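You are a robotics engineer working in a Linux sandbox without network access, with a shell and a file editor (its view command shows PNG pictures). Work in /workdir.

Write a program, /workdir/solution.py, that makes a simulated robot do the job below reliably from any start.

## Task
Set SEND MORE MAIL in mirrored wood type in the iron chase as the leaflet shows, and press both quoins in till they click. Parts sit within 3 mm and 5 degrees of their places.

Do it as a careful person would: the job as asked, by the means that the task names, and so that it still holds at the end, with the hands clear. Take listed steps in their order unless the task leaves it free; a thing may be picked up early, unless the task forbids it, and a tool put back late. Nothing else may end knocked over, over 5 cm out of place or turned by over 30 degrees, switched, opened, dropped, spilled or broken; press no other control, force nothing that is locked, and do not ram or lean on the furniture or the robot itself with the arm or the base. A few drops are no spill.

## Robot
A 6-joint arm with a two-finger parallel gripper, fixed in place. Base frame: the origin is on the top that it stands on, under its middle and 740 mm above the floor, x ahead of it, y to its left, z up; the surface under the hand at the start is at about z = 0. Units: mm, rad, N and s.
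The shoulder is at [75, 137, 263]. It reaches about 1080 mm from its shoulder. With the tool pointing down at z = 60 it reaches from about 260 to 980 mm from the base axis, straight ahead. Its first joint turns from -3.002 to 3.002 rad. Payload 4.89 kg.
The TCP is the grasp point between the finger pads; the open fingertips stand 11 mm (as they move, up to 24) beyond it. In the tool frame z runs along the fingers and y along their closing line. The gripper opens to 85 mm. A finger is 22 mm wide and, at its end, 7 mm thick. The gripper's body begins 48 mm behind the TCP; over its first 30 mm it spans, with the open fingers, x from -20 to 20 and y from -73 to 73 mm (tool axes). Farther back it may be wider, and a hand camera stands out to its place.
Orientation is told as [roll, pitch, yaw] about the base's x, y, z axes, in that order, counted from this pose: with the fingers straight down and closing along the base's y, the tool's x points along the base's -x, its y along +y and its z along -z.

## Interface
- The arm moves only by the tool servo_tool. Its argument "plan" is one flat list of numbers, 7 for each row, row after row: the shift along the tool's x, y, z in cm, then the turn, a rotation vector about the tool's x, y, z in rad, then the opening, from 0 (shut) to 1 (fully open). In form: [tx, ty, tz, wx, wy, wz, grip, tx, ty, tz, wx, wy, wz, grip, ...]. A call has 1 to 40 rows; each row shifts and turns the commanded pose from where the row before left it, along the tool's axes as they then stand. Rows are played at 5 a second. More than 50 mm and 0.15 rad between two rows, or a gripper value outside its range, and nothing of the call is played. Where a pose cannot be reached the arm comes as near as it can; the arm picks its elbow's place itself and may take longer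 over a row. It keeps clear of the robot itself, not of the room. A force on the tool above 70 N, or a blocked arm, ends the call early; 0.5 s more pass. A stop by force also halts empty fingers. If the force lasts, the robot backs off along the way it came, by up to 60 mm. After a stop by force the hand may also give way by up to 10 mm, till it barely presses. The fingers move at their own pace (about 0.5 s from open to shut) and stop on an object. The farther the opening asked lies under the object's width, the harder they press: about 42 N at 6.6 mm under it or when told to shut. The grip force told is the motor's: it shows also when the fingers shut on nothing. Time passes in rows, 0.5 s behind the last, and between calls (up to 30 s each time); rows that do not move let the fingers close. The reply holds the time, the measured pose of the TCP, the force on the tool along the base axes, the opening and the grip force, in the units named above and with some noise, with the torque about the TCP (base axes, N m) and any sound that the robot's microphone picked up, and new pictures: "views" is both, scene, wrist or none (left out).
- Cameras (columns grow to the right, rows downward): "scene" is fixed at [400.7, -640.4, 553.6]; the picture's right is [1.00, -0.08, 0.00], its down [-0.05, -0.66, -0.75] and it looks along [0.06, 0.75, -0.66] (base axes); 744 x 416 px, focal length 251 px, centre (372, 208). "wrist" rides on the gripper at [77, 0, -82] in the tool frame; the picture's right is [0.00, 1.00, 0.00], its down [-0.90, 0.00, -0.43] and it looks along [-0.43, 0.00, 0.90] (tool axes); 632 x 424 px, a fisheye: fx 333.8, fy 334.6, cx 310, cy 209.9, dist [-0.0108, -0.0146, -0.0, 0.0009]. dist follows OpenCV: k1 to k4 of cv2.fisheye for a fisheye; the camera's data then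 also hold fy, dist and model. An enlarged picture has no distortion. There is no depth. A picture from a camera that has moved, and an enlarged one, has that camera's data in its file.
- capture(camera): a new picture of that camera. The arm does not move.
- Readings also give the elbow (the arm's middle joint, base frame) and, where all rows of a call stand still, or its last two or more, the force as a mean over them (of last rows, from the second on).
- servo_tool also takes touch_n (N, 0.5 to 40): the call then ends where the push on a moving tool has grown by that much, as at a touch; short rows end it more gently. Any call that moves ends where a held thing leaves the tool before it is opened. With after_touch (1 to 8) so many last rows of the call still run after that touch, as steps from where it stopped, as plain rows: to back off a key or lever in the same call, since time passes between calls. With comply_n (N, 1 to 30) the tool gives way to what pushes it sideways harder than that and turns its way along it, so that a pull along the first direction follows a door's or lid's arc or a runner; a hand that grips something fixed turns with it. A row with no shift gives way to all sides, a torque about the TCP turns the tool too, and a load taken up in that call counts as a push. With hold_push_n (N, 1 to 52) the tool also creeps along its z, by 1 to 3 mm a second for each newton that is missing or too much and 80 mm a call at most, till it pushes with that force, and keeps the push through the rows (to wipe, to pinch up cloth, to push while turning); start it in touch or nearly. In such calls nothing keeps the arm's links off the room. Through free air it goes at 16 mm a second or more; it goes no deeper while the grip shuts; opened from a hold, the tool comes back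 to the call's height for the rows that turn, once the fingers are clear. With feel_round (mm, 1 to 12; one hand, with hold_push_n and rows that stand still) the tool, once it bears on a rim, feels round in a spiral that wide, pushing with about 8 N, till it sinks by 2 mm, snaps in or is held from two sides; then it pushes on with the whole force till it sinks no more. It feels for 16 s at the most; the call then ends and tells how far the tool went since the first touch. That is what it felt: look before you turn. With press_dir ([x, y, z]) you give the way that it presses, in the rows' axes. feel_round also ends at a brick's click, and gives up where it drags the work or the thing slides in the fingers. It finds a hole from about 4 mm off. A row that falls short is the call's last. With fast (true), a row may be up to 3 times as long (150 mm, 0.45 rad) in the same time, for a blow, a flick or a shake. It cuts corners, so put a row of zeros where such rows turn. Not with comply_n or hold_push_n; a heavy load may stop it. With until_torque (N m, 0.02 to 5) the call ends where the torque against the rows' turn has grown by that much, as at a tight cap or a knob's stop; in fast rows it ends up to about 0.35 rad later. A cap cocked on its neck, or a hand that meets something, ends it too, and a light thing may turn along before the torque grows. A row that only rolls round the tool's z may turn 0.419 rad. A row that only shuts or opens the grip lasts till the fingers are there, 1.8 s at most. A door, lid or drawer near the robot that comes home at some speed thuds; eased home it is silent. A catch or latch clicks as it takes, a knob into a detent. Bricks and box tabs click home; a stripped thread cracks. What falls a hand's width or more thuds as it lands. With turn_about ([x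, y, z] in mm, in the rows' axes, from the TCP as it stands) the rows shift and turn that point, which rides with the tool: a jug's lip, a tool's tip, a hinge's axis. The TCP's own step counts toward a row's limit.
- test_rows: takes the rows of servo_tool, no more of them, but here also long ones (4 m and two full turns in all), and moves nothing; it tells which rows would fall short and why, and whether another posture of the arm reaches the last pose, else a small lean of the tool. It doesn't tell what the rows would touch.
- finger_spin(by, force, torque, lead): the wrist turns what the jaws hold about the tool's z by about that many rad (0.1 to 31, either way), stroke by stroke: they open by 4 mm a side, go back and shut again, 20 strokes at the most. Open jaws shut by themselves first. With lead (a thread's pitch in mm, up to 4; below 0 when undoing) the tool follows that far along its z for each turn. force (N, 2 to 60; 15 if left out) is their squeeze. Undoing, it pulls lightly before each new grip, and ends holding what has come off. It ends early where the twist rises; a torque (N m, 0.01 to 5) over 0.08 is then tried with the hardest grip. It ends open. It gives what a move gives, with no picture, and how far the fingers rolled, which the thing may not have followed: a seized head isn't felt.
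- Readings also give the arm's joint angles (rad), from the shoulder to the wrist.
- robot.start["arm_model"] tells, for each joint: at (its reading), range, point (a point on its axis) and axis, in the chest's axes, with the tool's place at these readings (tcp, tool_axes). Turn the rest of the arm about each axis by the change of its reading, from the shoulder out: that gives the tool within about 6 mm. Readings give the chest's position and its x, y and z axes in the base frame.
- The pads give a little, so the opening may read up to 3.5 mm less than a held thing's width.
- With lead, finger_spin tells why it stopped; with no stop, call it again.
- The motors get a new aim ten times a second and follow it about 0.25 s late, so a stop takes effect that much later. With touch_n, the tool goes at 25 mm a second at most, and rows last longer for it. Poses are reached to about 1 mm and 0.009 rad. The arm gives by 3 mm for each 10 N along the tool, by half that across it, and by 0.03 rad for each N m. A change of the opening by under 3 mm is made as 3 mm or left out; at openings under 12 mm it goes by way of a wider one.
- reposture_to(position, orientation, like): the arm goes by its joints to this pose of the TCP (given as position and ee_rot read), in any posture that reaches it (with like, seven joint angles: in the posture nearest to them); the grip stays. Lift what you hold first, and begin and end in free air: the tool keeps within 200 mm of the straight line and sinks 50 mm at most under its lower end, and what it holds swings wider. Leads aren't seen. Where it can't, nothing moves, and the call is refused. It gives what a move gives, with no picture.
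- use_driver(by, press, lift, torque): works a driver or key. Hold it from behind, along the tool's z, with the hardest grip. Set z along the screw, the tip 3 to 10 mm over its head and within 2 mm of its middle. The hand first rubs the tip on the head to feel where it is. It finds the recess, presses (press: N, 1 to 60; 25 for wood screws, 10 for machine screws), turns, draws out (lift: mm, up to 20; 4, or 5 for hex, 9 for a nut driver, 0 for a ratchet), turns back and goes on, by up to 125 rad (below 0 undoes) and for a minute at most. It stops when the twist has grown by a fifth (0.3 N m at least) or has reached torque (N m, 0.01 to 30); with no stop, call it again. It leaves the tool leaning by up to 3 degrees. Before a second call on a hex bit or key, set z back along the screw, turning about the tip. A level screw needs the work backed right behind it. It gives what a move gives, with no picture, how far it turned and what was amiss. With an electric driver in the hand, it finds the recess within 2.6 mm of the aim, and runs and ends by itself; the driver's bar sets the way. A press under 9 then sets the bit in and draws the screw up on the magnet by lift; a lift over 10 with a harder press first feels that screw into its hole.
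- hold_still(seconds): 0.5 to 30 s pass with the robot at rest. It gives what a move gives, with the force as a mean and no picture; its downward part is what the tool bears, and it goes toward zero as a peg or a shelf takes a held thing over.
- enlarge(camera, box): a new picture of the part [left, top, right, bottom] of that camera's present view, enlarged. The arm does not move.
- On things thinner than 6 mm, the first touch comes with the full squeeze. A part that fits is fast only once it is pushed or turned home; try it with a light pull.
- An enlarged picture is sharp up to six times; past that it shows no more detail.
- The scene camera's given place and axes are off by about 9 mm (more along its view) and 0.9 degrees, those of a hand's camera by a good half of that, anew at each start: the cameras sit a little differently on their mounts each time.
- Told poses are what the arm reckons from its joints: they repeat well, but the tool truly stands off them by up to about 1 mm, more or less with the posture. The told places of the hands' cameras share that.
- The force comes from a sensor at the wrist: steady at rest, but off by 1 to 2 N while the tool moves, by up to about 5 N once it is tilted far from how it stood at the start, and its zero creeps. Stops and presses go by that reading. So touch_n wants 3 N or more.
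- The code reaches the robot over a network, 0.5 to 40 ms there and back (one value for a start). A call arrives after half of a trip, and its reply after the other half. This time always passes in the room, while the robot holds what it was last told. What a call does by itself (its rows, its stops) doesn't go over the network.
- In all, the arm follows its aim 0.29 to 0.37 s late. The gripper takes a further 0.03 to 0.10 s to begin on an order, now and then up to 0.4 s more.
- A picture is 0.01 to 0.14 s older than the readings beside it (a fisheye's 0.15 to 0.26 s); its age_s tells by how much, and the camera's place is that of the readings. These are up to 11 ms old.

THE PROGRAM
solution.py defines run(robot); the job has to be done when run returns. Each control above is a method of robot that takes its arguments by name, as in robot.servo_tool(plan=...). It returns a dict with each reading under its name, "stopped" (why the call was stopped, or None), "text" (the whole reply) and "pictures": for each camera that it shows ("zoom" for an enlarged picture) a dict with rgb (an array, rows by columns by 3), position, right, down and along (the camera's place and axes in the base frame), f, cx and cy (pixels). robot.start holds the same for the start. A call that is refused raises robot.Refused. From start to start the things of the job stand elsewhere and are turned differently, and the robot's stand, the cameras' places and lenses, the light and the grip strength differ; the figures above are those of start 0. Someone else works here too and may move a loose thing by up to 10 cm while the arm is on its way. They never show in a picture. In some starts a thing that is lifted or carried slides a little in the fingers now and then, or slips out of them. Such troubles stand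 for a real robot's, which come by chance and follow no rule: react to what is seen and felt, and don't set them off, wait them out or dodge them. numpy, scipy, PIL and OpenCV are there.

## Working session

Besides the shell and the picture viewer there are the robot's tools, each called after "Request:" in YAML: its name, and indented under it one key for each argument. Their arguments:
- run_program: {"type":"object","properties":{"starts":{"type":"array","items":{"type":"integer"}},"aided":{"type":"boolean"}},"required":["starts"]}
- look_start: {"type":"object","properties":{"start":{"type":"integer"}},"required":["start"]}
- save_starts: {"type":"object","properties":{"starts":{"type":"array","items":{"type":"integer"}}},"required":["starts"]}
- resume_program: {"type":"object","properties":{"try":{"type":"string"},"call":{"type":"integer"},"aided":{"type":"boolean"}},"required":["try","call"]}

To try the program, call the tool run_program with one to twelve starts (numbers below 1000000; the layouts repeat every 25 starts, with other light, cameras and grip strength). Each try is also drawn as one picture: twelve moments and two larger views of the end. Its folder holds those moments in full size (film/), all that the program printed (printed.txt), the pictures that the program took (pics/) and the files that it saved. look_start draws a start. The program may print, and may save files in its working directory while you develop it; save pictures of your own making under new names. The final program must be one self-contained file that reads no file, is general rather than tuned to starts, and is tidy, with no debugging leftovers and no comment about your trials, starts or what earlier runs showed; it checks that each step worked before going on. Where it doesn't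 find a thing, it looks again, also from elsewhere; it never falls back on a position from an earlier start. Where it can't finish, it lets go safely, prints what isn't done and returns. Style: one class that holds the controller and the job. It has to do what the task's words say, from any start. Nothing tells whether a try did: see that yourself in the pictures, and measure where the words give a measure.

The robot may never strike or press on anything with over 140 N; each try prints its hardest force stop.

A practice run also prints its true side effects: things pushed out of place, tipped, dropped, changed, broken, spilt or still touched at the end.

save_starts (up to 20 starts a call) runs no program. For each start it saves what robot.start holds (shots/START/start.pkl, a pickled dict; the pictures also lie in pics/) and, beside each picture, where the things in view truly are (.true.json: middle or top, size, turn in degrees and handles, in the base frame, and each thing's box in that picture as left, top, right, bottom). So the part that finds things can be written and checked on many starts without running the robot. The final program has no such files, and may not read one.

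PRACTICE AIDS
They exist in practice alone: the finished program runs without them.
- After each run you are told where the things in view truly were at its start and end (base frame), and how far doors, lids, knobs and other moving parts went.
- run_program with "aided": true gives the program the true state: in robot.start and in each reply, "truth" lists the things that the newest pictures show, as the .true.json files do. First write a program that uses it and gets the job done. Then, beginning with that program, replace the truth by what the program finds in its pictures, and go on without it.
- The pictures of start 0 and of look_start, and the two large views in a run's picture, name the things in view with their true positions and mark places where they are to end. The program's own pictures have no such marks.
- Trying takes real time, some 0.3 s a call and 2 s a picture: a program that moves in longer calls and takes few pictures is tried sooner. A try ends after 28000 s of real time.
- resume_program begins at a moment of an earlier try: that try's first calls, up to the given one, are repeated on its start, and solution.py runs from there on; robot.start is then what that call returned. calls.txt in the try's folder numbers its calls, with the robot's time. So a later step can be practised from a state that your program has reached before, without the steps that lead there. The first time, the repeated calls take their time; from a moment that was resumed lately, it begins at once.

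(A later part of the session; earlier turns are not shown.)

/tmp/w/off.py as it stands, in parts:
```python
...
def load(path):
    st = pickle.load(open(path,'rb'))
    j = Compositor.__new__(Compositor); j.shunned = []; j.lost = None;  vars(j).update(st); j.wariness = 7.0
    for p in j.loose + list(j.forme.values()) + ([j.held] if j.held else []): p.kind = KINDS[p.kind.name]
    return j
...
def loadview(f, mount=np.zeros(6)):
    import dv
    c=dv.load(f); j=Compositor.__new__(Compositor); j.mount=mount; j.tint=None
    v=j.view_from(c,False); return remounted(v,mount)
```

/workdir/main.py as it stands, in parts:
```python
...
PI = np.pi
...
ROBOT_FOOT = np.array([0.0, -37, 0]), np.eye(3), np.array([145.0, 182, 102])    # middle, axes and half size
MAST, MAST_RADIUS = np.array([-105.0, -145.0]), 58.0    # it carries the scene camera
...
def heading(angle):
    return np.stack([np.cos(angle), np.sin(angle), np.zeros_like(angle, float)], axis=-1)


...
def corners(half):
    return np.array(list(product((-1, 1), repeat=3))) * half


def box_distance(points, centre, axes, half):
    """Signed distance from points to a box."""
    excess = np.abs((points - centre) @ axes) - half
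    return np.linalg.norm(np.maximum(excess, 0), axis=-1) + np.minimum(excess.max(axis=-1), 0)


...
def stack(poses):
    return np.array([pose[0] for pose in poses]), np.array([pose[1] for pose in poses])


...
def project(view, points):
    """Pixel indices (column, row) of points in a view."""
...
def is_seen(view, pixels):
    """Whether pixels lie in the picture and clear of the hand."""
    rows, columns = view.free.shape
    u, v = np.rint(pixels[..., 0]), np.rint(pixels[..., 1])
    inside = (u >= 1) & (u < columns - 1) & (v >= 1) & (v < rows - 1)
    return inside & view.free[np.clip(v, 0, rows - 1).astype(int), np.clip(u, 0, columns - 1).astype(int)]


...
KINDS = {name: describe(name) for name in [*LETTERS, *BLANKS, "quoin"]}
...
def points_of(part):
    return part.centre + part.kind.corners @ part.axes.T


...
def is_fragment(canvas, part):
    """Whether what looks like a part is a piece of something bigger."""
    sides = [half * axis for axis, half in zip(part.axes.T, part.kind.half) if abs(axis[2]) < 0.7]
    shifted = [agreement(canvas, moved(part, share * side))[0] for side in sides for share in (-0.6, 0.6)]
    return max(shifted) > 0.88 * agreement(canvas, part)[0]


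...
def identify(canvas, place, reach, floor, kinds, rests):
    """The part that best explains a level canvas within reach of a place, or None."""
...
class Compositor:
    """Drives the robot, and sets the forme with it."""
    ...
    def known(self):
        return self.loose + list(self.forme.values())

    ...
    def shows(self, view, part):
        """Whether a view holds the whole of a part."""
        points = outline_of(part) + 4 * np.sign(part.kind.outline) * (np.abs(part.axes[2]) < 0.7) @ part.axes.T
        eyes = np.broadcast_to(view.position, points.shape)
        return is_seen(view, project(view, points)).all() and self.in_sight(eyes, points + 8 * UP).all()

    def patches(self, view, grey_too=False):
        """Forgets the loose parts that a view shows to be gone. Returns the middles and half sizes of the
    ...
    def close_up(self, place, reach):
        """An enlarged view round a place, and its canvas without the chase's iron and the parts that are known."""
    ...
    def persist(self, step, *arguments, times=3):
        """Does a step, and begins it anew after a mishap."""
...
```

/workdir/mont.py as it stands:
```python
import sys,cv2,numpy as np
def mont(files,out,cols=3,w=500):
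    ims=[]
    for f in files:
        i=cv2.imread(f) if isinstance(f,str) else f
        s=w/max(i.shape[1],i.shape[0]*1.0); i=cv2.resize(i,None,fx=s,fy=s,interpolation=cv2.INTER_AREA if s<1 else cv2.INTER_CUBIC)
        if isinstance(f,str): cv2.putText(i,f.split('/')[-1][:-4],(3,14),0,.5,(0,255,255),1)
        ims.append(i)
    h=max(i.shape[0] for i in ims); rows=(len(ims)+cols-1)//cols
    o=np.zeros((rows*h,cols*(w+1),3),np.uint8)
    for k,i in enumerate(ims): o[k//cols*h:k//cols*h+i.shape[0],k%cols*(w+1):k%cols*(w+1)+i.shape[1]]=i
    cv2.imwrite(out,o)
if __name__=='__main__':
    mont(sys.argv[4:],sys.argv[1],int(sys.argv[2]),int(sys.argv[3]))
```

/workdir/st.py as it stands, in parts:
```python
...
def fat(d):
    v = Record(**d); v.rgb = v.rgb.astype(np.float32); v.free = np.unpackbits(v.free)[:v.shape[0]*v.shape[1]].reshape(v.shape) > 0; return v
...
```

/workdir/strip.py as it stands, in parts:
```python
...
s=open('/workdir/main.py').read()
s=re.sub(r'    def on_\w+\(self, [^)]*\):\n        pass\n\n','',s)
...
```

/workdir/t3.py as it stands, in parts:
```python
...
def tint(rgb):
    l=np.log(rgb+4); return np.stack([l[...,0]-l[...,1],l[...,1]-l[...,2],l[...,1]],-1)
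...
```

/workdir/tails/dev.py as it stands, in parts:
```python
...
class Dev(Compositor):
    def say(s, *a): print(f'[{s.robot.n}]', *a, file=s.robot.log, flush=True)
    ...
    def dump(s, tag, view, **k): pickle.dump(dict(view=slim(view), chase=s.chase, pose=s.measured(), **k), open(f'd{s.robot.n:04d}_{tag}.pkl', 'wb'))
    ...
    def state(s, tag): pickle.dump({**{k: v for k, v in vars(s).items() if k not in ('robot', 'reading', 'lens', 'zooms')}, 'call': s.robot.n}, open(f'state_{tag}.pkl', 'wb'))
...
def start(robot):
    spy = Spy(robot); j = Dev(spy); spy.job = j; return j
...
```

```bash
cd /workdir && cat tails/full.py; cat > tails/survey.py <<'EOF'

def _patches(s, view, grey_too=False):
    r = Compositor.patches(s, view, grey_too)
    s.dump('view', view, tint=s.tint, stands=s.stands, table=s.table, mount=s.mount, known=s.known())
    s.say('patches', [(p.round(), h.round()) for p, h in r])
    return r
Dev.patches = _patches
def _close(s, place, reach):
    v, c = Compositor.close_up(s, place, reach)
    s.dump('close', v, place=place, reach=reach)
    return v, c
Dev.close_up = _close
def run(robot):
    j = start(robot)
    for step in (j.get_bearings, j.calibrate, j.make_room, j.find_parts):
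        j.persist(step)
    j.state('end')
    print(len(j.loose), [(p.kind.name, p.centre.round()) for p in j.loose if p.kind.name == 'quoin'])
EOF
./build.sh tails/survey.py; sed -n '/^def tint_of/,$p' src/20_vision_math.py src/25_parts.py | head -150
```

```text
def run(robot):
    j = start(robot)
    try: j.work()
    except Abort as e: print('ABORT', e)
    finally: j.state('end'); j.report()
def tint_of(rgb):
    red, green, blue = np.moveaxis(np.log(rgb + 4), -1, 0)
    return np.stack([red - green, green - blue, green], axis=-1)


def table_tint(view, expected):
    """The tint that the table has in this view's light."""
    tints = tint_of(cv2.blur(view.rgb, (5, 5))[::5, ::5][view.free[::5, ::5]])
    off = tints - expected
    near = (np.abs(off) < [0.08, 0.09, 1.0]).all(axis=1) & (off[:, 1] - off[:, 0] > -0.07)
    return np.median(tints[near], axis=0) if near.mean() > 0.1 else expected


def make_canvas(view, centre, size, step, axes=None):
    """A view laid onto a plane, with how well each point of it matches each material, from -1 to 1."""
    axes = np.eye(3) if axes is None else axes
    span = (np.arange(int(size / step)) - int(size / step) // 2) * step
    rgb, seen = rectify(view, centre + span[:, None] * axes[:, 0] + span[:, None, None] * axes[:, 1])
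    tints = tint_of(cv2.GaussianBlur(rgb, (0, 0), 0.8)) - view.tint.astype(np.float32)
    distances = np.stack([np.min([(tints - np.float32(tint)) ** 2 @ np.float32([1, 0.6, 0.004]) for tint in samples], 0)
                          for samples in TINTS.values()]) ** 0.5
    nearest, second = np.partition(distances, 1, axis=0)[:2]
    margins = np.clip((np.where(distances == nearest, second, nearest) - distances) / 0.03, -1, 1)
    matches = dict(zip(TINTS, margins))
    matches["coloured"] = np.clip((distances[:2].min(axis=0) - distances[2:].min(axis=0)) / 0.03, -1, 1)
    dark = matches["dark"]
    matches["ink"] = np.where(np.maximum(dark, matches["grey"]) > 0, dark.clip(0.4), dark)
    matches["ink"] = np.maximum(matches["ink"], matches["red"].clip(max=0.7))    # the wood reddens a face's walls
    warm = np.max([matches[name] for name in ("wood", "pale", "brass", "dark")], axis=0)
    matches["steel"] = np.maximum(matches["grey"], np.minimum(warm, 0.1))       # bright metal mirrors what is near
    matches["brass"] = np.maximum(matches["brass"], np.minimum(warm, 0.0))
    matches["wood"] = np.maximum(matches["wood"], np.minimum(matches["pale"], 0.0))
    return Record(eye=view.position, corner=centre + span[0] * (axes[:, 0] + axes[:, 1]), axes=axes, step=step,
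                  seen=seen, matches={name: (match * seen).astype(np.float32) for name, match in matches.items()})


def on_canvas(canvas, points):
    """Where points appear on a canvas, as (column, row)."""
    eye, local = (canvas.eye - canvas.corner) @ canvas.axes, (points - canvas.corner) @ canvas.axes
    return (eye[:2] + (local[:, :2] - eye[:2]) * (eye[2] / (eye[2] - local[:, 2:]))) / canvas.step


def paint(canvas, part, tops_only=False):
    """How a part would look on a canvas: a layer for each of its blocks, and the place of their first pixel."""
    kind = part.kind
    outline = on_canvas(canvas, points_of(part))
    first = np.floor(outline.min(axis=0)).astype(int) - 1
    layers = np.zeros((*np.ceil(outline.max(axis=0) - first + 2).astype(int).clip(1, 2000)[::-1], 2), np.uint8)
    eye = (canvas.eye - part.centre) @ part.axes

    def fixed(points):
        return np.rint((on_canvas(canvas, part.centre + points @ part.axes.T) - first) * 16).astype(np.int32)

    for k in sorted(range(len(kind.blocks)), reverse=bool(eye[2] < kind.half[2])):
        middle, half, material = kind.blocks[k]
        points, colour = middle + corners(half), 255.0 * np.eye(2)[k]
        top = points[(points - middle) @ part.axes[2] > 0]
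        if k and kind.face and eye[2] > 0.3 * np.linalg.norm(eye):
            for rise, shade in ((-1, (128, 128)), (0, (128, 128)), (1, colour)):      # its walls may look like either
                loops = [fixed(np.c_[loop, np.full(len(loop), middle[2] + rise * half[2])]) for loop in kind.face]
                cv2.fillPoly(layers, loops, shade, cv2.LINE_AA, 4)
            continue
        if not tops_only:
            faint = 0.06 if material == "steel" else 1.0
            cv2.fillConvexPoly(layers, cv2.convexHull(fixed(points)), faint * colour, cv2.LINE_AA, 4)
        if tops_only or material == "steel":
            cv2.fillConvexPoly(layers, cv2.convexHull(fixed(top)), colour, cv2.LINE_AA, 4)
    return layers.astype(np.float32) / 255, first


def cut_out(image, first, shape):
    """The piece of an image that begins at (column, row), with zeros where it overhangs."""
    shift = np.float32([[1, 0, -first[0]], [0, 1, -first[1]]])
    return cv2.warpAffine(image, shift, shape[1::-1], flags=cv2.INTER_NEAREST)


def silhouette(canvas, points, margin):
    """The places of a canvas that a thing with these corners covers, with a margin round it."""
    mask = np.zeros(canvas.seen.shape, np.uint8)
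    hull = cv2.convexHull(np.rint(np.clip(on_canvas(canvas, points), -5000, 5000)).astype(np.int32))
    cv2.fillConvexPoly(mask, hull, 1)
    cv2.polylines(mask, [hull], True, 1, 1 + int(2 * margin / canvas.step))
    return mask > 0


def blobs_of(canvas, mask):
    """The middles and half sizes of the patches of a mask that have about the size of parts."""
    mask = cv2.morphologyEx(mask.astype(np.uint8), cv2.MORPH_OPEN, np.ones((int(5 / canvas.step),) * 2))
    blobs = cv2.connectedComponentsWithStats(mask)[2][1:]
    blobs = blobs[(blobs[:, 4] * canvas.step ** 2 > 70) & (blobs[:, 4] * canvas.step ** 2 < 9000)]
    firsts, sizes = (np.c_[blobs[:, k:k + 2], np.zeros(len(blobs))] * canvas.step for k in (0, 2))
    return list(zip(canvas.corner + firsts + sizes / 2, sizes / 2))


def erase(canvas, part):
    """Takes out of a canvas what a known part accounts for."""
    layers, first = paint(canvas, part)
    explained = np.zeros(canvas.seen.shape, bool)
    for k, (_, _, material) in enumerate(part.kind.blocks):
        layer = cv2.dilate(cut_out(np.ascontiguousarray(layers[..., k]), -first, canvas.seen.shape), np.ones((7, 7)))
        explained |= (layer > 0.1) & (canvas.matches[material] > -0.2)
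    for match in canvas.matches.values():
        match[explained] = -0.2


def agreement(canvas, part, tops_only=False):
    """The area on which a canvas bears a part out less that on which it does not, and the part's whole area."""
    layers, first = paint(canvas, part, tops_only)
    score = sum(float(np.sum(layers[..., k] * cut_out(canvas.matches[material], first, layers.shape)))
                for k, (_, _, material) in enumerate(part.kind.blocks))
    return score * canvas.step ** 2, float(layers.sum()) * canvas.step ** 2


def seen_area(canvas, part):
    layers, first = paint(canvas, part)
    seen = cut_out(canvas.seen.astype(np.float32), first, layers.shape)
    return float(np.sum(layers.sum(axis=-1) * seen)) * canvas.step ** 2


def is_fragment(canvas, part):
    """Whether what looks like a part is a piece of something bigger."""
    sides = [half * axis for axis, half in zip(part.axes.T, part.kind.half) if abs(axis[2]) < 0.7]
    shifted = [agreement(canvas, moved(part, share * side))[0] for side in sides for share in (-0.6, 0.6)]
    return max(shifted) > 0.88 * agreement(canvas, part)[0]


def rated(canvases, part, tops_only=False):
    """A part with its score on some canvases, and the share of the best possible score that this is."""
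    score, area = np.sum([agreement(canvas, part, tops_only) for canvas in canvases], axis=0)
    return Record(**{**vars(part), "score": score, "quality": score / max(area, 1.0)})


def is_there(part):
    """Whether a part that was rated in the forme is borne out."""
    return part.quality > (0.45 if part.kind.face else 0.2)


def best_of(parts):
    return max(filter(None, parts), key=lambda part: part.score, default=None)


def refine(canvases, part, shifts, pivots, reach=1.6, tops_only=False):
    """The best pose near a part's, shifting it along some directions and turning it about others."""
    part = rated(canvases, part, tops_only)
    for step in reach / 2.0 ** np.arange(int(np.log2(reach / 0.1)) + 1):
        changes = [(s * step * shift, None) for shift in shifts for s in (1, -1)]
        levers = [np.linalg.norm(np.cross(part.kind.corners, pivot @ part.axes), axis=1).max() for pivot in pivots]
        changes += [(0.0, turn(pivot, s * step / lever)) for pivot, lever in zip(pivots, levers) for s in (1, -1)]
        for _ in range(6):
            before = part
```

Request:
run_program:
  starts: [20]
  aided: true

```text
start 20: the program ran to its end; ended at 184 s after 118 calls; force stops 0; side effects: none; picture: runs/056_start20/film.png
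truly, at the start (base frame, mm): side furniture strip middle [552.0, -306.0, 8.0], turned 39.0 degrees; letter s block middle [254.0, -817.0, 12.0], turned -168.0 degrees; letter e block middle [596.0, -444.0, 12.0], turned -96.0 degrees; letter n block middle [454.0, -874.0, 12.0], turned 145.0 degrees; letter d block middle [427.0, -611.0, 12.0], turned -44.0 degrees; thin reglet strip middle [461.0, -231.0, 4.0], turned 89.0 degrees; letter m block middle [365.0, -849.0, 12.0], turned -168.0 degrees; letter o block middle [529.0, -744.0, 12.0], turned -79.0 degrees; letter r block middle [314.0, -760.0, 12.0], turned -77.0 degrees; letter e block middle [510.0, -427.0, 12.0], turned -54.0 degrees; thin reglet strip middle [287.0, -241.0, 4.0], turned 115.0 degrees; letter m block middle [309.0, -666.0, 12.0], turned 144.0 degrees; letter a block middle [536.0, -671.0, 12.0], turned 148.0 degrees; letter i block middle [611.0, -762.0, 12.0], turned 83.0 degrees; letter l block middle [380.0, -280.0, 12.0], turned -70.0 degrees; blank spacer middle [391.0, -180.0, 8.0], turned 27.0 degrees
truly, at the end (base frame, mm): side furniture strip middle [552.0, -306.0, 8.0], turned 39.0 degrees; letter s block middle [254.0, -817.0, 12.0], turned -168.0 degrees; letter e block middle [596.0, -444.0, 12.0], turned -96.0 degrees; letter n block middle [454.0, -874.0, 12.0], turned 145.0 degrees; letter d block middle [427.0, -611.0, 12.0], turned -44.0 degrees; thin reglet strip middle [461.0, -231.0, 4.0], turned 89.0 degrees; letter m block middle [365.0, -849.0, 12.0], turned -168.0 degrees; letter o block middle [529.0, -744.0, 12.0], turned -79.0 degrees; letter r block middle [314.0, -760.0, 12.0], turned -77.0 degrees; letter e block middle [510.0, -427.0, 12.0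], turned -54.0 degrees; thin reglet strip middle [287.0, -241.0, 4.0], turned 115.0 degrees; letter m block middle [309.0, -666.0, 12.0], turned 144.0 degrees; letter a block middle [536.0, -671.0, 12.0], turned 148.0 degrees; letter i block middle [611.0, -762.0, 12.0], turned 83.0 degrees; letter l block middle [380.0, -280.0, 12.0], turned -70.0 degrees; blank spacer middle [391.0, -180.0, 8.0], turned 27.0 degrees
18 [('quoin', array([330., -98.,   9.]))]
```

```bash
cd /workdir && cat off.py; grep -n "patches\|note" runs/056_start20/log.txt | sed 's/array//g; s/  */ /g' | cut -c1-900 | tail -24; ls runs/056_start20 | tr '\n' ' '
```

```text
import pickle, time, sys, numpy as np
import main as M
from main import *
np.set_printoptions(suppress=True, precision=1, linewidth=200)
def load(path):
    st = pickle.load(open(path,'rb'))
    j = Compositor.__new__(Compositor); j.shunned = []; j.lost = None;  vars(j).update(st); j.wariness = 7.0
    for p in j.loose + list(j.forme.values()) + ([j.held] if j.held else []): p.kind = KINDS[p.kind.name]
    return j
def draw(j, poses=(), size=800, scale=0.55, name=None):
    im = np.full((size,size,3),255,np.uint8)
    def P(p): p=np.asarray(p); return np.stack([size*0.2+p[...,0]*scale, size/2-p[...,1]*scale],-1).astype(np.int32)
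    def box(c,a,h,col): cv2.polylines(im,[cv2.convexHull(P(c+corners(h)@a.T))],True,col,1,cv2.LINE_AA)
    for b in j.fixtures(): box(*b,(0,0,0))
    for p in j.loose+list(j.forme.values()):
        box(*boxes_of(p)[0],(0,0,200)); cv2.putText(im,p.kind.name[:3],tuple(int(v) for v in P(p.centre)+[8,-8]),0,0.4,(0,100,0),1,cv2.LINE_AA)
    for s in j.stands:
        box(s.centre+s.axes@[0,STAND_DEPTH/2,0],s.axes,np.array([STAND_HALF_WIDTH,STAND_DEPTH/2,1]),(200,0,0))
        cv2.line(im,*[tuple(int(v) for v in P(s.centre+s.axes@[x,STAND_LEAN,0])) for x in (-210,210)],(200,0,200),2)
    for pos,ax in poses:
        c,r,w = arm_balls(pos[None],ax[None])
        d = j.stand_distance(c[0])-r
        for cc,rr,dd in zip(c[0],r,d): cv2.circle(im,tuple(int(v) for v in P(cc)),int(rr*scale),(0,0,255) if dd<5 else (180,180,180),1)
    return im
def loadview(f, mount=np.zeros(6)):
    import dv
    c=dv.load(f); j=Compositor.__new__(Compositor); j.mount=mount; j.tint=None
    v=j.view_from(c,False); return remounted(v,mount)
64:[55] note D at [-141.5 -81.5 10. ] up [0. 0. 1.] yaw -133.5 q 0.80
68:[58] note E at [ 25.6 -250.6 10. ] up [0. 0. 1.] yaw 174.6 q 0.75
70:[59] note E at [ 42.4 -164.5 10. ] up [0. 0. 1.] yaw -144.5 q 0.74
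73:[61] note side strip at [ 164.2 -206.4 8. ] up [0. 0. 1.] yaw -50.8 q 0.86
79:[66] patches [(([ 254., -793., 10.]), ([16., 10., 0.])), (([ 192., -743., 10.]), ([23., 38., 0.])), (([ 213., -695., 10.]), ([4., 8., 0.])), (([ 223., -636., 10.]), ([ 5., 11., 0.])), (([ 732., -547., 10.]), ([6., 6., 0.])), (([ 710., -529., 10.]), ([17., 11., 0.])), (([ 381., -277., 10.]), ([23., 17., 0.])), (([ 290., -238., 10.]), ([29., 52., 0.])), (([ 461., -228., 10.]), ([ 9., 56., 0.])), (([ 393., -178., 10.]), ([15., 20., 0.])), (([ 172., -159., 10.]), ([12., 12., 0.])), (([321., -92., 10.]), ([ 6., 12., 0.])), (([515., -43., 10.]), ([66., 14., 0.]))]
87:[73] note L at [188.8 -34.2 10. ] up [0. 0. 1.] yaw -161.1 q 0.72
89:[74] note reglet at [229. 58.6 4.3] up [0. 1. 0.] yaw 25.0 q 0.97
91:[75] note reglet at [ 238.9 -115.6 4.3] up [0. 1. 0.] yaw -1.0 q 0.93
93:[76] note spacer at [289.7 -45.9 8. ] up [0. 0. 1.] yaw -63.4 q 0.93
96:[78] note quoin at [371.7 15.6 9. ] up [0. 1. 0.] yaw 167.6 q 0.87
98:[79] note foot strip at [ 423.7 -166.5 8. ] up [0. 0. 1.] yaw -85.5 q 0.69
101:[81] patches [(([ 259., -813., 10.]), ([18., 23., 0.])), (([ 192., -321., 10.]), ([ 6., 32., 0.]))]
103:[82] note S at [-346.5 90.5 10. ] up [0. 0. 1.] yaw 101.6 q 0.75
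107:[85] patches [(([ 250., -918., 10.]), ([12., 13., 0.])), (([ 615., -759., 10.]), ([21., 9., 0.])), (([ 287., -447., 10.]), ([5., 7., 0.]))]
110:[87] note I at [-292.2 -266.1 10. ] up [0. 0. 1.] yaw -7.2 q 0.68
114:[90] patches [(([ 550., -469., 10.]), ([18., 24., 0.])), (([ 554., -434., 10.]), ([5., 6., 0.])), (([ 497., -352., 10.]), ([6., 8., 0.])), (([ 172., -160., 10.]), ([10., 11., 0.]))]
121:[96] patches []
125:[99] patches []
128:[101] patches [(([ 251., -327., 10.]), ([ 5., 26., 0.]))]
133:[105] patches [(([ 175., -165., 10.]), ([ 9., 11., 0.]))]
137:[108] patches []
141:[111] patches [(([ 164., -159., 10.]), ([23., 12., 0.])), (([318., -91., 10.]), ([ 5., 11., 0.]))]
146:[115] patches [(([318., -95., 10.]), ([ 7., 15., 0.])), (([388., -84., 10.]), ([7., 6., 0.])), (([484., -5., 10.]), ([7., 3., 0.]))]
148:[116] note quoin at [372.1 15.1 9. ] up [0. 1. 0.] yaw 167.6 q 0.83
calls.txt d0045_view.pkl d0046_close.pkl d0047_close.pkl d0048_close.pkl d0049_close.pkl d0050_close.pkl d0051_close.pkl d0052_close.pkl d0053_close.pkl d0054_close.pkl d0055_close.pkl d0056_close.pkl d0057_close.pkl d0058_close.pkl d0059_close.pkl d0060_close.pkl d0061_close.pkl d0062_close.pkl d0063_close.pkl d0064_close.pkl d0066_view.pkl d0067_close.pkl d0068_close.pkl d0069_close.pkl d0070_close.pkl d0071_close.pkl d0072_close.pkl d0073_close.pkl d0074_close.pkl d0075_close.pkl d0076_close.pkl d0077_close.pkl d0078_close.pkl d0079_close.pkl d0081_view.pkl d0082_close.pkl d0083_close.pkl d0085_view.pkl d0086_close.pkl d0087_close.pkl d0088_close.pkl d0090_view.pkl d0091_close.pkl d0092_close.pkl d0093_close.pkl d0094_close.pkl d0096_view.pkl d0099_view.pkl d0101_view.pkl d0102_close.pkl d0105_view.pkl d0106_close.pkl d0108_view.pkl d0111_view.pkl d0112_close.pkl d0113_close.pkl d0115_view.pkl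 d0116_close.pkl d0117_close.pkl d0118_close.pkl film film.png log.txt pics printed.txt solution.py state_end.pkl 
```

```bash
cd /workdir && sed -n '/^def refine(/,$p' src/25_parts.py; cat src/05_kit.py | head -5; sed -n '1,/^def tint_of/p' src/25_parts.py; cat t37.py | head -40
```

```text
def refine(canvases, part, shifts, pivots, reach=1.6, tops_only=False):
    """The best pose near a part's, shifting it along some directions and turning it about others."""
    part = rated(canvases, part, tops_only)
    for step in reach / 2.0 ** np.arange(int(np.log2(reach / 0.1)) + 1):
        changes = [(s * step * shift, None) for shift in shifts for s in (1, -1)]
        levers = [np.linalg.norm(np.cross(part.kind.corners, pivot @ part.axes), axis=1).max() for pivot in pivots]
        changes += [(0.0, turn(pivot, s * step / lever)) for pivot, lever in zip(pivots, levers) for s in (1, -1)]
        for _ in range(6):
            before = part
            for change in changes:
                part = best_of([part, rated(canvases, moved(part, *change), tops_only)])
            if part is before:
                break
    return part


def refine_lying(canvas, part, reach=1.6, tops_only=False):
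    level = levelled(part.axes).T[np.argsort(np.abs(part.axes[2]))[:2]]
    return refine([canvas], part, level, [UP], reach, tops_only)


def reread(canvas, letter):
    """The upright letter, either way round, that matches a canvas best in the place of a like one."""
    kinds = [kind for kind in KINDS.values() if kind.face and abs(kind.half[0] - letter.kind.half[0]) < 3]
    return best_of(refine_lying(canvas, Record(kind=kind, centre=letter.centre, axes=spin(angle) @ letter.axes))
                   for kind in kinds for angle in (0, PI)[:3 - len(kind.alike)])


def fit_freely(canvases, place, kind, floor):
    """The pose, level or not, that explains canvases seen from several sides best; or None."""
    guesses = [identify(canvas, place, 22.0, height, [kind], lambda _: [rest])
               for canvas, height, rest in product(canvases, (floor, floor + 12), all_rests(kind))]
    guesses = sorted((rated(canvases, guess) for guess in guesses if guess), key=lambda guess: -guess.score)
    distinct = []
    for guess in guesses:
        if all(np.trace(guess.axes.T @ other.axes) < 2.9 for other in distinct):
            distinct.append(guess)
    found = best_of(refine(canvases, guess, np.eye(3), guess.axes.T, 6.4) for guess in distinct[:8])
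    if found is None:
        return None
    found = refine(canvases, found, found.axes.T, found.axes.T, 3.2)
    lying = best_of(refine(canvases, resting(kind, levelled(guess.axes), guess.centre, floor), np.eye(3)[:2], [UP])
                    for guess in [found] + distinct[:3])
    as_good = lying.score > (0.7 if lying.quality > found.quality - 0.05 else 0.94) * found.score
    return lying if as_good else Record(**vars(found), askew=True)


def identify(canvas, place, reach, floor, kinds, rests):
    """The part that best explains a level canvas within reach of a place, or None."""
    shrink = max(1, round(1.5 / canvas.step))
    coarse = Record(**{**vars(canvas), "step": canvas.step * shrink,
                       "corner": canvas.corner + (shrink - 1) / 2 * canvas.step * np.array([1, 1, 0])})
    matches = {name: cv2.resize(match, None, fx=1 / shrink, fy=1 / shrink, interpolation=cv2.INTER_AREA)
               for name, match in canvas.matches.items()}
    margin, found = int(reach / coarse.step) + 1, []
    near = np.rint(on_canvas(coarse, place[None])[0]).astype(int) - margin - 6
    amounts = {name: cut_out(match.clip(0), near, (2 * margin + 12,) * 2).sum() * coarse.step ** 2
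               for name, match in matches.items()}
    for kind in kinds:
        for rest in rests(kind):
            if amounts["brass" if kind.name == "quoin" and not is_bare(kind, rest) else kind.blocks[0][2]] < 12:
                continue
            trials = []
            full_turn = not any(np.allclose(spin(PI) @ rest, rest @ alike) for alike in kind.alike)
            for yaw in np.arange(0, PI * (1 + full_turn), 4.0 / kind.radius):
                part = resting(kind, spin(yaw) @ rest, place, floor)
                layers, first = paint(coarse, part)
                shape = tuple(np.add(layers.shape, 2 * margin))
                scores = sum(cv2.matchTemplate(cut_out(matches[material], first - margin, shape),
                                               np.ascontiguousarray(layers[..., k]), cv2.TM_CCORR)
                             for k, (_, _, material) in enumerate(kind.blocks))
                _, score, _, (column, row) = cv2.minMaxLoc(scores)
                nearer = 1 - (part.centre[2] - canvas.corner[2]) / (canvas.eye[2] - canvas.corner[2])
                trials.append((score, moved(part, np.r_[column - margin, row - margin, 0] * coarse.step * nearer)))
            found.append(max(trials, key=lambda trial: trial[0]))
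    finalists = [refine_lying(canvas, part) for _, part in sorted(found, key=lambda trial: -trial[0])[:4]]
    finalists += [refine_lying(canvas, moved(part, rotation=spin(PI))) for part in finalists[:2] if part.kind.face]
    return best_of(finalists)


# Tints of the materials against the table's: log of red/green, of green/blue, and of green.
TINTS = {"table": [(0.0, 0.0, -0.2), (0.05, 0.08, -0.7)], "grey": [(0.03, -0.10, -0.4)],
         "wood": [(0.31, 0.43, -0.5), (0.26, 0.31, -0.7)], "dark": [(0.22, -0.02, -1.1), (0.12, -0.06, -0.7)],
         "pale": [(0.18, 0.20, 0.05)], "red": [(0.50, 0.23, -0.7)], "brass": [(0.28, 0.68, -0.4)]}

def describe(name):
    """A kind of part: its blocks (middle, half size, material) about the middle of its body, and its face."""
    face, upper = [], None
    if name in LETTERS:
        width, outlines = LETTERS[name]
        body, material = (width, TYPE_LENGTH, TYPE_BODY), "wood"
        upper = (width - 3, TYPE_LENGTH - 3, TYPE_FACE), "ink"
        face = [np.array(outline.split(), float).reshape(-1, 2) / 2 for outline in outlines.split(",")]
    elif name in BLANKS:
        body, material = BLANKS[name]
    else:
        body, material, upper = QUOIN_BODY, "steel", (QUOIN_KEY, "brass")
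    half = np.array(body) / 2
    blocks = [(np.zeros(3), half, material)]
    if upper:
        blocks.append((UP * (half[2] + upper[0][2] / 2), np.array(upper[0]) / 2, upper[1]))
    alike = [np.eye(3)] + [spin(PI)] * (name not in LETTERS or name in "NOI")
    if name in BLANKS:
        alike += [turn([1, 0, 0], PI), turn([0, 1, 0], PI)]
    points = np.concatenate([middle + corners(size) for middle, size, _ in blocks])
    along = np.eye(3)[half.argmax()]
    rings = [corners(half * (1 - along)) + t * half * along for t in np.linspace(-0.8, 0.8, int(half.max() / 6))]
    outline = np.unique(np.concatenate([points] + rings), axis=0)
    return Record(name=name, half=half, blocks=blocks, face=face, alike=alike, corners=points, outline=outline,
                  radius=np.linalg.norm(points, axis=1).max())


KINDS = {name: describe(name) for name in [*LETTERS, *BLANKS, "quoin"]}

# The ways to lie on a level top: upright, on either long side, on either end, and face down.
RESTS = [np.eye(3), turn([1, 0, 0], PI / 2), turn([1, 0, 0], -PI / 2), turn([0, 1, 0], PI / 2),
         turn([0, 1, 0], -PI / 2), turn([1, 0, 0], PI)]


def lay_out():
    """The slots of the forme in the leaflet's order: the kind of part, and its middle in the chase's frame."""
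    slots, top = [], INNER[1]

    def add(name, x, y):
        slots.append(Record(number=len(slots), kind=KINDS[name], centre=np.array([x, y, BED + KINDS[name].half[2]])))

    for names in (LINES[0], ["reglet"], LINES[1], ["reglet"], LINES[2]):
        right = INNER[0]
        for name in names:
            add(name, right - KINDS[name].half[0], top - KINDS[name].half[1])
            right -= 2 * KINDS[name].half[0]
        top -= 2 * KINDS[names[0]].half[1]
    add("side strip", (right - INNER[0]) / 2, INNER[1] - KINDS["side strip"].half[1])
    add("foot strip", 0.0, top - KINDS["foot strip"].half[1])
    top -= 2 * KINDS["foot strip"].half[1]
    for sign in (1, -1):
        add("quoin", sign * INNER[0] / 2, (top - INNER[1]) / 2)
    return slots


SLOTS = lay_out()
LINE_ENDS = (3, 8, 14)


def flips_needed(kind, up, depth=3):
    """How many quarter turns in the hand bring a part upright, given its axis that points up."""
    if any((alike @ up)[2] > 0.9 for alike in kind.alike):
        return 0
    if depth == 0:
        return 9
    closings = [axis for axis, half in zip(np.eye(3), kind.half) if abs(axis @ up) < 0.5 and half < 30]
    return 1 + min(flips_needed(kind, sign * np.cross(axis, up), depth - 1) for axis in closings for sign in (1, -1))


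def usual_rests(kind):
    return {"reglet": RESTS[1:2], "quoin": RESTS[:2]}.get(kind.name, RESTS[:1])


def all_rests(kind):
    """The ways to lie that look different."""
    numbers = {"side strip": (0, 1), "foot strip": (0, 3), "reglet": (0, 1, 3), "spacer": (0, 1, 3),
               "quoin": (0, 1, 3, 5)}
    return [RESTS[k] for k in numbers.get(kind.name, range(6))]


def resting(kind, axes, place, floor):
    """A part that lies above a place on a level floor."""
    return Record(kind=kind, axes=axes, centre=np.r_[place[:2], floor - (kind.corners @ axes[2]).min()])


def moved(part, shift=0.0, rotation=None):
    return Record(**{**vars(part), "centre": part.centre + shift,
                     "axes": part.axes if rotation is None else rotation @ part.axes})


def levelled(axes):
    """The nearest axes of which one stands upright."""
    up = axes[:, np.abs(axes[2]).argmax()]
    up = up * np.sign(up[2])
    return turn(unit(np.cross(up, UP)), np.arccos(min(up[2], 1.0))) @ axes


def in_hand(part, grip):
    """A part's pose in the frame of the tool that grips it."""
    return Record(kind=part.kind, centre=(part.centre - grip.position) @ grip.axes, axes=grip.axes.T @ grip.part_axes)


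def setting_way(kind):
    """How a part is held to be set: the axis that the fingers close along, its width there, the place of
    the fingertips in its frame, and how far short of its slot it is let down."""
    half = kind.half
    clear_of_neighbour = min(0.0, half[0] - PAD_HALF_WIDTH - 2)
    closing, tips, short = {"reglet": (1, (0, 0, 4), 20), "spacer": (1, (clear_of_neighbour, 0, 4), 18.5),
                            "side strip": (0, (0, -27, 10.5), 10), "foot strip": (1, (0, 0, 11), 12),
                            "quoin": (1, (0, 0, 17), 0)}.get(kind.name, (1, (clear_of_neighbour, 0, 11.5), 14))
    width = QUOIN_KEY[1] if kind.name == "quoin" else 2 * half[closing]
    return Record(closing=closing, width=width, tips=np.array(tips, float) - half[2] * UP, short=short)


def points_of(part):
    return part.centre + part.kind.corners @ part.axes.T


def outline_of(part):
    return part.centre + part.kind.outline @ part.axes.T


def is_askew(part):
    return getattr(part, "askew", False)


def is_bare(kind, axes):
    """Whether a part shows no colour from above: a quoin that lies on its key."""
    return kind.name == "quoin" and axes[2, 2] < -0.9


def boxes_of(part):
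    return [(part.centre + part.axes @ middle, part.axes, half) for middle, half, _ in part.kind.blocks]


def tint_of(rgb):
from st import *
import main
for f in sys.argv[1:]:
    d = pickle.load(open(f,'rb')); g = d['guess']; kind = KINDS[g.kind.name]
    j = Compositor.__new__(Compositor); j.chase = d['chase']; j.table = d['table']; j.loose = d['known']; j.forme = {}
    for p in j.loose: p.kind = KINDS[p.kind.name]
    place = np.r_[g.centre[:2], j.table + 14]; cs = []
    for v in d['views']:
        j.zoom = lambda *a: fat(v); cs.append(j.close_up(place, kind.radius)[1])
    canvases = cs; floor = j.floor_at(place)
    guesses = [identify(canvas, place, 22.0, height, [kind], lambda _: [rest]) for canvas, height, rest in product(canvases, (floor, floor + 12), all_rests(kind))]
    guesses = sorted((rated(canvases, guess) for guess in guesses if guess), key=lambda guess: -guess.score)
    distinct = []
    for guess in guesses:
        if all(np.trace(guess.axes.T @ other.axes) < 2.9 for other in distinct): distinct.append(guess)
    D = lambda p: (j.local(p.centre).round(), p.axes[2].round(1), round(p.score), round(p.quality, 2))
    for q in distinct[:8]: print(D(q), D(refine(canvases, q, np.eye(3), q.axes.T, 6.4)))

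    print('new', D(fit_freely(cs, place, kind, floor)))
```

```bash
cd /workdir && cat st.py | head -40; cat > t44.py <<'EOF'
from st import *
import off, glob
j = off.load('runs/056_start20/state_end.pkl')
ims=[]
for f in sorted(glob.glob('runs/056_start20/d*_close.pkl')):
    d = pickle.load(open(f,'rb'))
    if np.linalg.norm(d['place'][:2]-[172,-160])>25: continue
    v = fat(d['view']); j.zoom=lambda *a: v
    view, c = j.close_up(d['place'], d['reach'])
    part = identify(c, d['place'], max(18., d['reach']-8), j.table, KINDS.values(), usual_rests)
    q = identify(c, d['place'], max(18., d['reach']-8), j.table, [KINDS['quoin']], all_rests)
    for p in (part,q): print(f[-15:], p and (p.kind.name, p.centre, p.axes[2], round(p.quality,2), round(p.score), j.shows(view,p), is_fragment(c,p)))
    print('   eye', view.position, 'tint', view.tint.round(2).tolist(), 'foot dist', box_distance(points_of(q), *ROBOT_FOOT).min())
    im=cv2.resize(v.rgb.astype(np.uint8)[...,::-1],(400,400))
    m=np.stack([c.matches[k] for k in ('grey','brass','dark')],-1)
    ims.append(np.vstack([im, cv2.resize((m.clip(0)*255).astype(np.uint8),(400,400))]))
cv2.imwrite('v/a.png',np.hstack(ims))
EOF
python t44.py
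```

```text
# st.py dumps... -> v/a.png : views of study dumps with the fitted part drawn, and the material map
from off import *
from mont import mont
PAL = dict(table=(90, 120, 90), grey=(160, 160, 160), wood=(40, 140, 230), dark=(40, 20, 60), pale=(170, 230, 250), red=(30, 30, 200), brass=(0, 255, 255))
def fat(d):
    v = Record(**d); v.rgb = v.rgb.astype(np.float32); v.free = np.unpackbits(v.free)[:v.shape[0]*v.shape[1]].reshape(v.shape) > 0; return v
def overlay(v, parts, col=(0,255,0)):
    im = v.rgb.astype(np.uint8)[:, :, ::-1].copy()
    for p in parts:
        for c, a, h in boxes_of(p):
            q = project(v, c + corners(h) @ a.T)
            for i in range(8):
                for b in (1, 2, 4):
                    if not i & b: cv2.line(im, tuple(np.rint(q[i]*8).astype(int).tolist()), tuple(np.rint(q[i|b]*8).astype(int).tolist()), col, 1, cv2.LINE_AA, 3)
    return im
def matmap(v, place, size):
    c = make_canvas(v, place, size, FINE_STEP, v.axes); names = list(PAL)
    return np.array([PAL[n] for n in names], np.uint8)[np.argmax([c.matches[n] for n in names], 0)] * c.seen[..., None].astype(np.uint8)
if __name__ == '__main__':
    ims = []
    for f in sys.argv[1:]:
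        d = pickle.load(open(f, 'rb')); vs = [fat(v) for v in d.get('views', [d.get('view')])]; p = d['part'] or d['guess']
        ims += [overlay(v, [p]) for v in vs] + [matmap(v, p.centre, 2 * p.kind.radius + 50) for v in vs]
    mont(ims, 'v/a.png', 8, 200)
d0077_close.pkl ('quoin', array([ 160.3, -154.5,    8.8]), array([0., 1., 0.]), np.float64(0.78), 689, np.False_, False)
d0077_close.pkl ('quoin', array([ 160.3, -154.5,    8.8]), array([0., 1., 0.]), np.float64(0.78), 689, np.False_, False)
   eye [ 363.9 -210.9  441.1] tint [-0.019999999552965164, 0.10000000149011612, 4.880000114440918] foot dist -1.592130031679801
d0094_close.pkl ('quoin', array([ 161.2, -155.8,    8.8]), array([0., 1., 0.]), np.float64(0.86), 680, np.False_, False)
d0094_close.pkl ('quoin', array([ 161.2, -155.8,    8.8]), array([0., 1., 0.]), np.float64(0.86), 680, np.False_, False)
   eye [301.6  53.  440.9] tint [-0.019999999552965164, 0.10000000149011612, 4.940000057220459] foot dist -0.6519563808012663
d0106_close.pkl ('quoin', array([ 161.8, -156.7,    8.8]), array([0., 1., 0.]), np.float64(0.81), 604, np.False_, False)
d0106_close.pkl ('quoin', array([ 147.2, -165.9,   14.8]), array([ 0.,  0., -1.]), np.float64(0.85), 664, np.False_, True)
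   eye [139.7 281.5 427.2] tint [-0.019999999552965164, 0.10000000149011612, 4.960000038146973] foot dist -15.126970900671154
d0112_close.pkl ('quoin', array([ 161.6, -153.8,    8.8]), array([0., 1., 0.]), np.float64(0.53), 580, np.False_, False)
d0112_close.pkl ('quoin', array([ 161.6, -153.8,    8.8]), array([0., 1., 0.]), np.float64(0.53), 580, np.False_, False)
   eye [ 469.5 -207.   284.5] tint [-0.019999999552965164, 0.10000000149011612, 4.900000095367432] foot dist -0.31888582819027533
```

View /workdir/v/a.png

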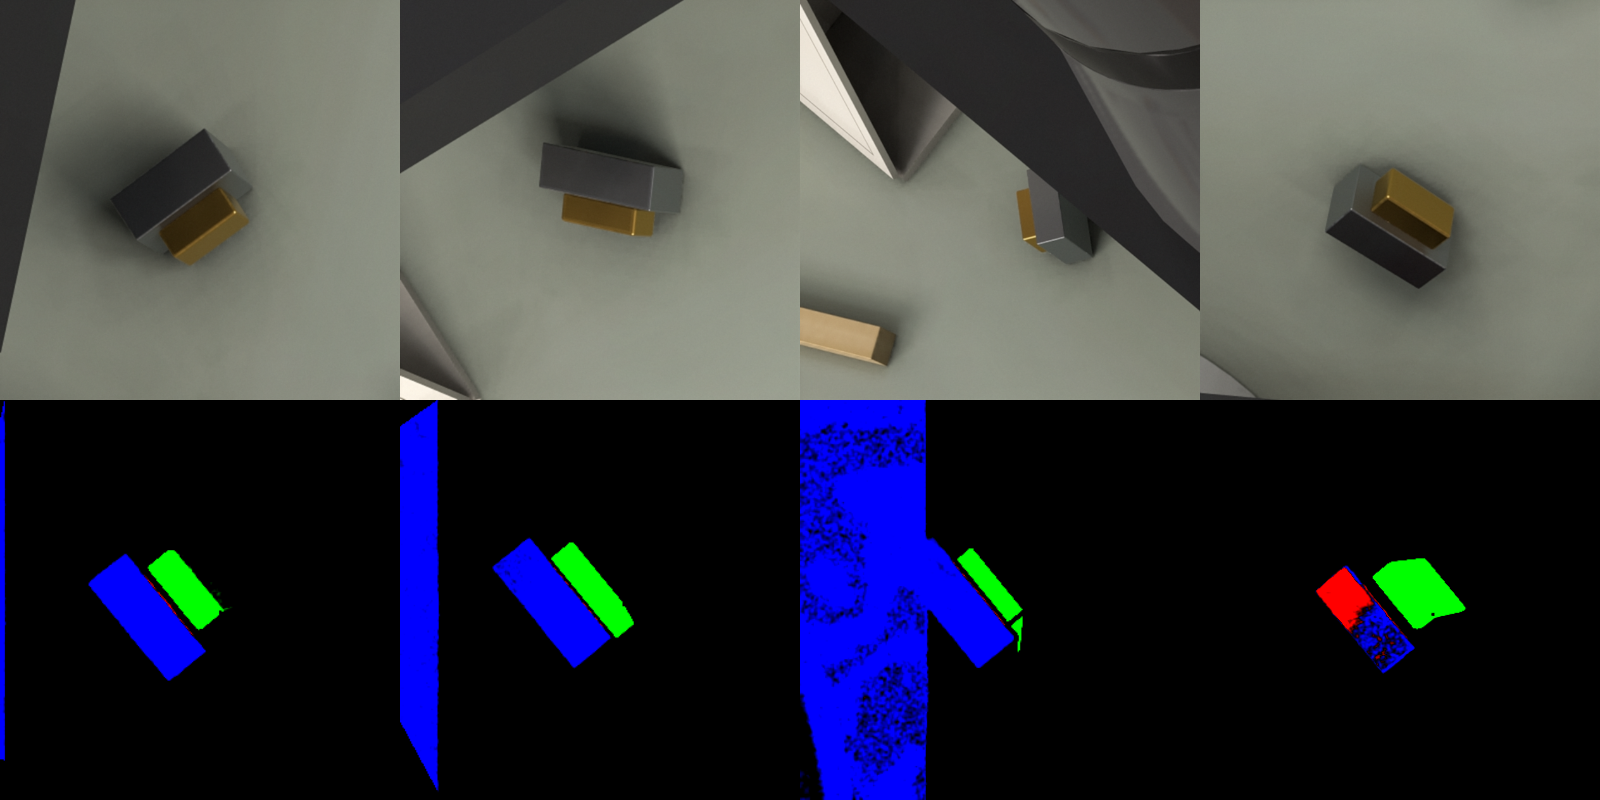

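```bash
cd /workdir; cat > t45.py <<'EOF'
from st import *
import off, glob
j = off.load('runs/056_start20/state_end.pkl')
ims=[]
def box(im,v,lo,hi,col):
    lo,hi=np.array(lo,float),np.array(hi,float); c=(lo+hi)/2+corners((hi-lo)/2)
    for i in range(8):
        for b in (1,2,4):
            if not i&b:
                q=project(v,np.linspace(c[i],c[i|b],30))*S
                cv2.polylines(im,[np.rint(q*8).astype(np.int32)],False,col,1,cv2.LINE_AA,3)
S=2
for n in (66,90,105,111):
    d = pickle.load(open(f'runs/056_start20/d{n:04d}_view.pkl','rb')); v=fat(d['view'])
    im=cv2.resize((255*(v.rgb/255)**0.55).astype(np.uint8)[...,::-1],None,fx=S,fy=S,interpolation=cv2.INTER_CUBIC)
    box(im,v,(-145,-219,72),(145,145,102),(0,255,0))
    c=project(v,np.array([100,-100,50.]))*S; x0=int(np.clip(c[0]-320,0,im.shape[1]-640)); y0=int(np.clip(c[1]-240,0,im.shape[0]-480))
    ims.append(im[y0:y0+480,x0:x0+640]); print(n,v.position)
cv2.imwrite('v/a.png',np.vstack([np.hstack(ims[:2]),np.hstack(ims[2:])]))
EOF
python t45.py
```

```text
66 [ 363.8 -210.9  441.1]
90 [301.5  53.  440.9]
105 [139.7 281.6 427.2]
111 [ 469.5 -207.   284.4]
```

View /workdir/v/a.png

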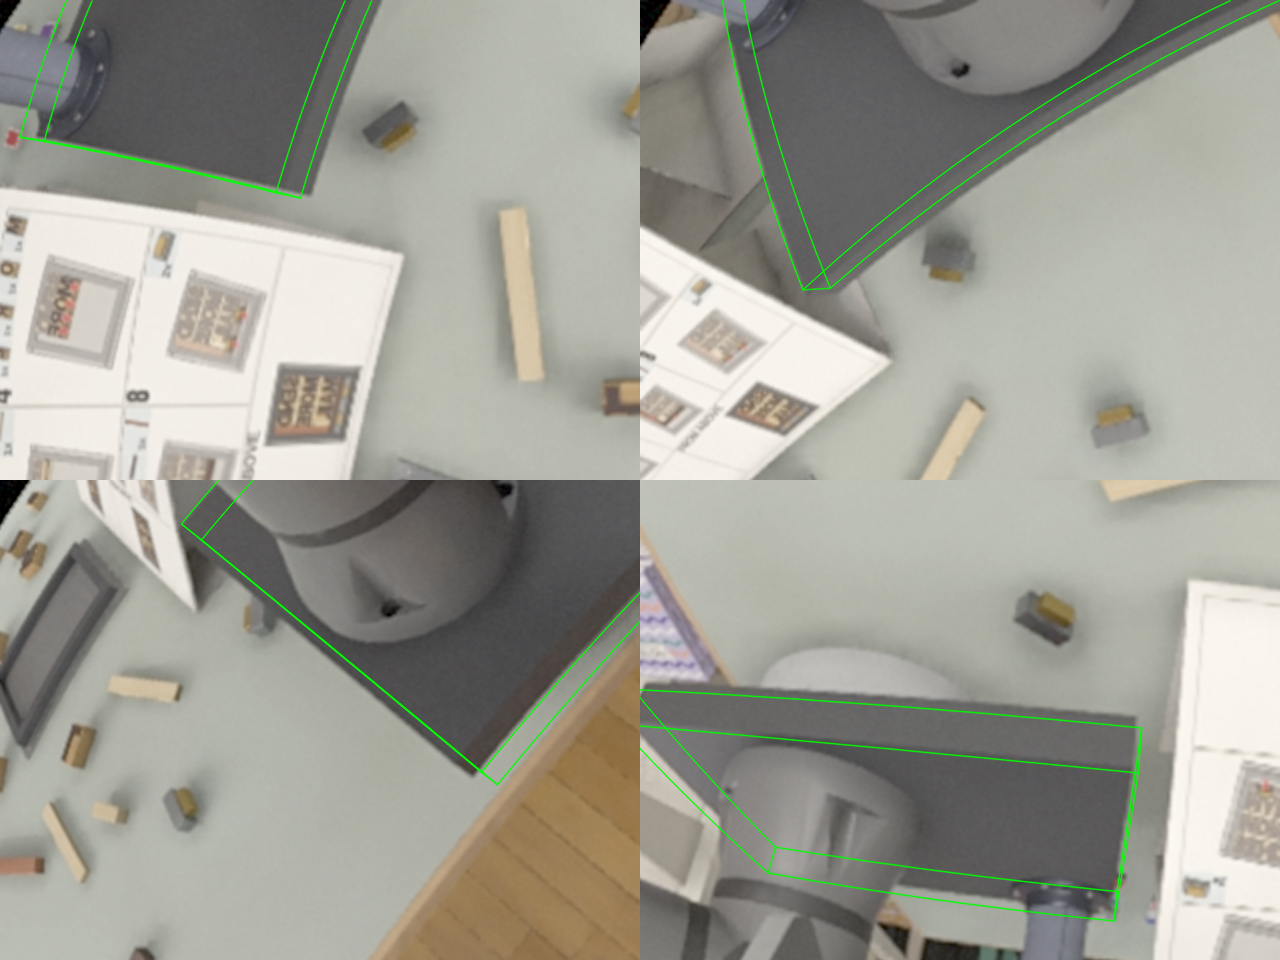

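```bash
cd /workdir && cat > t45.py <<'EOF'
from st import *
import off, glob, json
ims=[]
LO,HI=(-125,-217,70),(150,125,100)
def poly(im,v,pts,col):
    q=project(v,pts)*S; cv2.polylines(im,[np.rint((q+ (S-1)/2)*8).astype(np.int32)],False,col,1,cv2.LINE_AA,3)
def box(im,v,lo,hi,col):
    lo,hi=np.array(lo,float),np.array(hi,float); c=(lo+hi)/2+corners((hi-lo)/2)
    for i in range(8):
        for b in (1,2,4):
            if not i&b: poly(im,v,np.linspace(c[i],c[i|b],30),col)
    poly(im,v,100*heading(np.linspace(0,2*PI,60)),(0,0,255))
    poly(im,v,np.r_[MAST,100]+MAST_RADIUS*heading(np.linspace(0,2*PI,60)),(255,0,0))
S=2
def add(v,t):
    im=cv2.resize((255*(v.rgb/255)**0.55).astype(np.uint8)[...,::-1],None,fx=S,fy=S,interpolation=cv2.INTER_CUBIC)
    box(im,v,LO,HI,(0,255,0))
    c=project(v,np.array([60,-50,50.]))*S; x0=int(np.clip(c[0]-320,0,im.shape[1]-640)); y0=int(np.clip(c[1]-240,0,im.shape[0]-480))
    im=im[y0:y0+480,x0:x0+640].copy(); cv2.putText(im,t,(5,18),0,0.6,(0,255,255),1); ims.append(im)
if len(sys.argv)==1:
    for n in (66,90,105,111):
        d = pickle.load(open(f'runs/056_start20/d{n:04d}_view.pkl','rb')); add(fat(d['view']),str(n))
else:
    for r in sys.argv[1:]:
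        best=None
        for f in glob.glob(f'runs/{r}/pics/*_wrist.png'):
            try: v=loadview(f)
            except Exception as e: continue
            c=(np.array(LO)+HI)/2+corners((np.array(HI)-LO)/2); q=project(v,c)
            sc=is_seen(v,q).sum()-np.linalg.norm(q.mean(0)-[310,180])/200
            if best is None or sc>best[0]: best=(sc,v,f)
        add(best[1],best[2][5:])
cv2.imwrite('v/a.png',np.vstack([np.hstack(ims[i:i+2]) for i in range(0,len(ims),2)]))
EOF
python t45.py; cp v/a.png v/b.png; python t45.py 053_start12 053_start13 054_start17 054_start19 054_start18 053_start14
```

```text
(no output)
```

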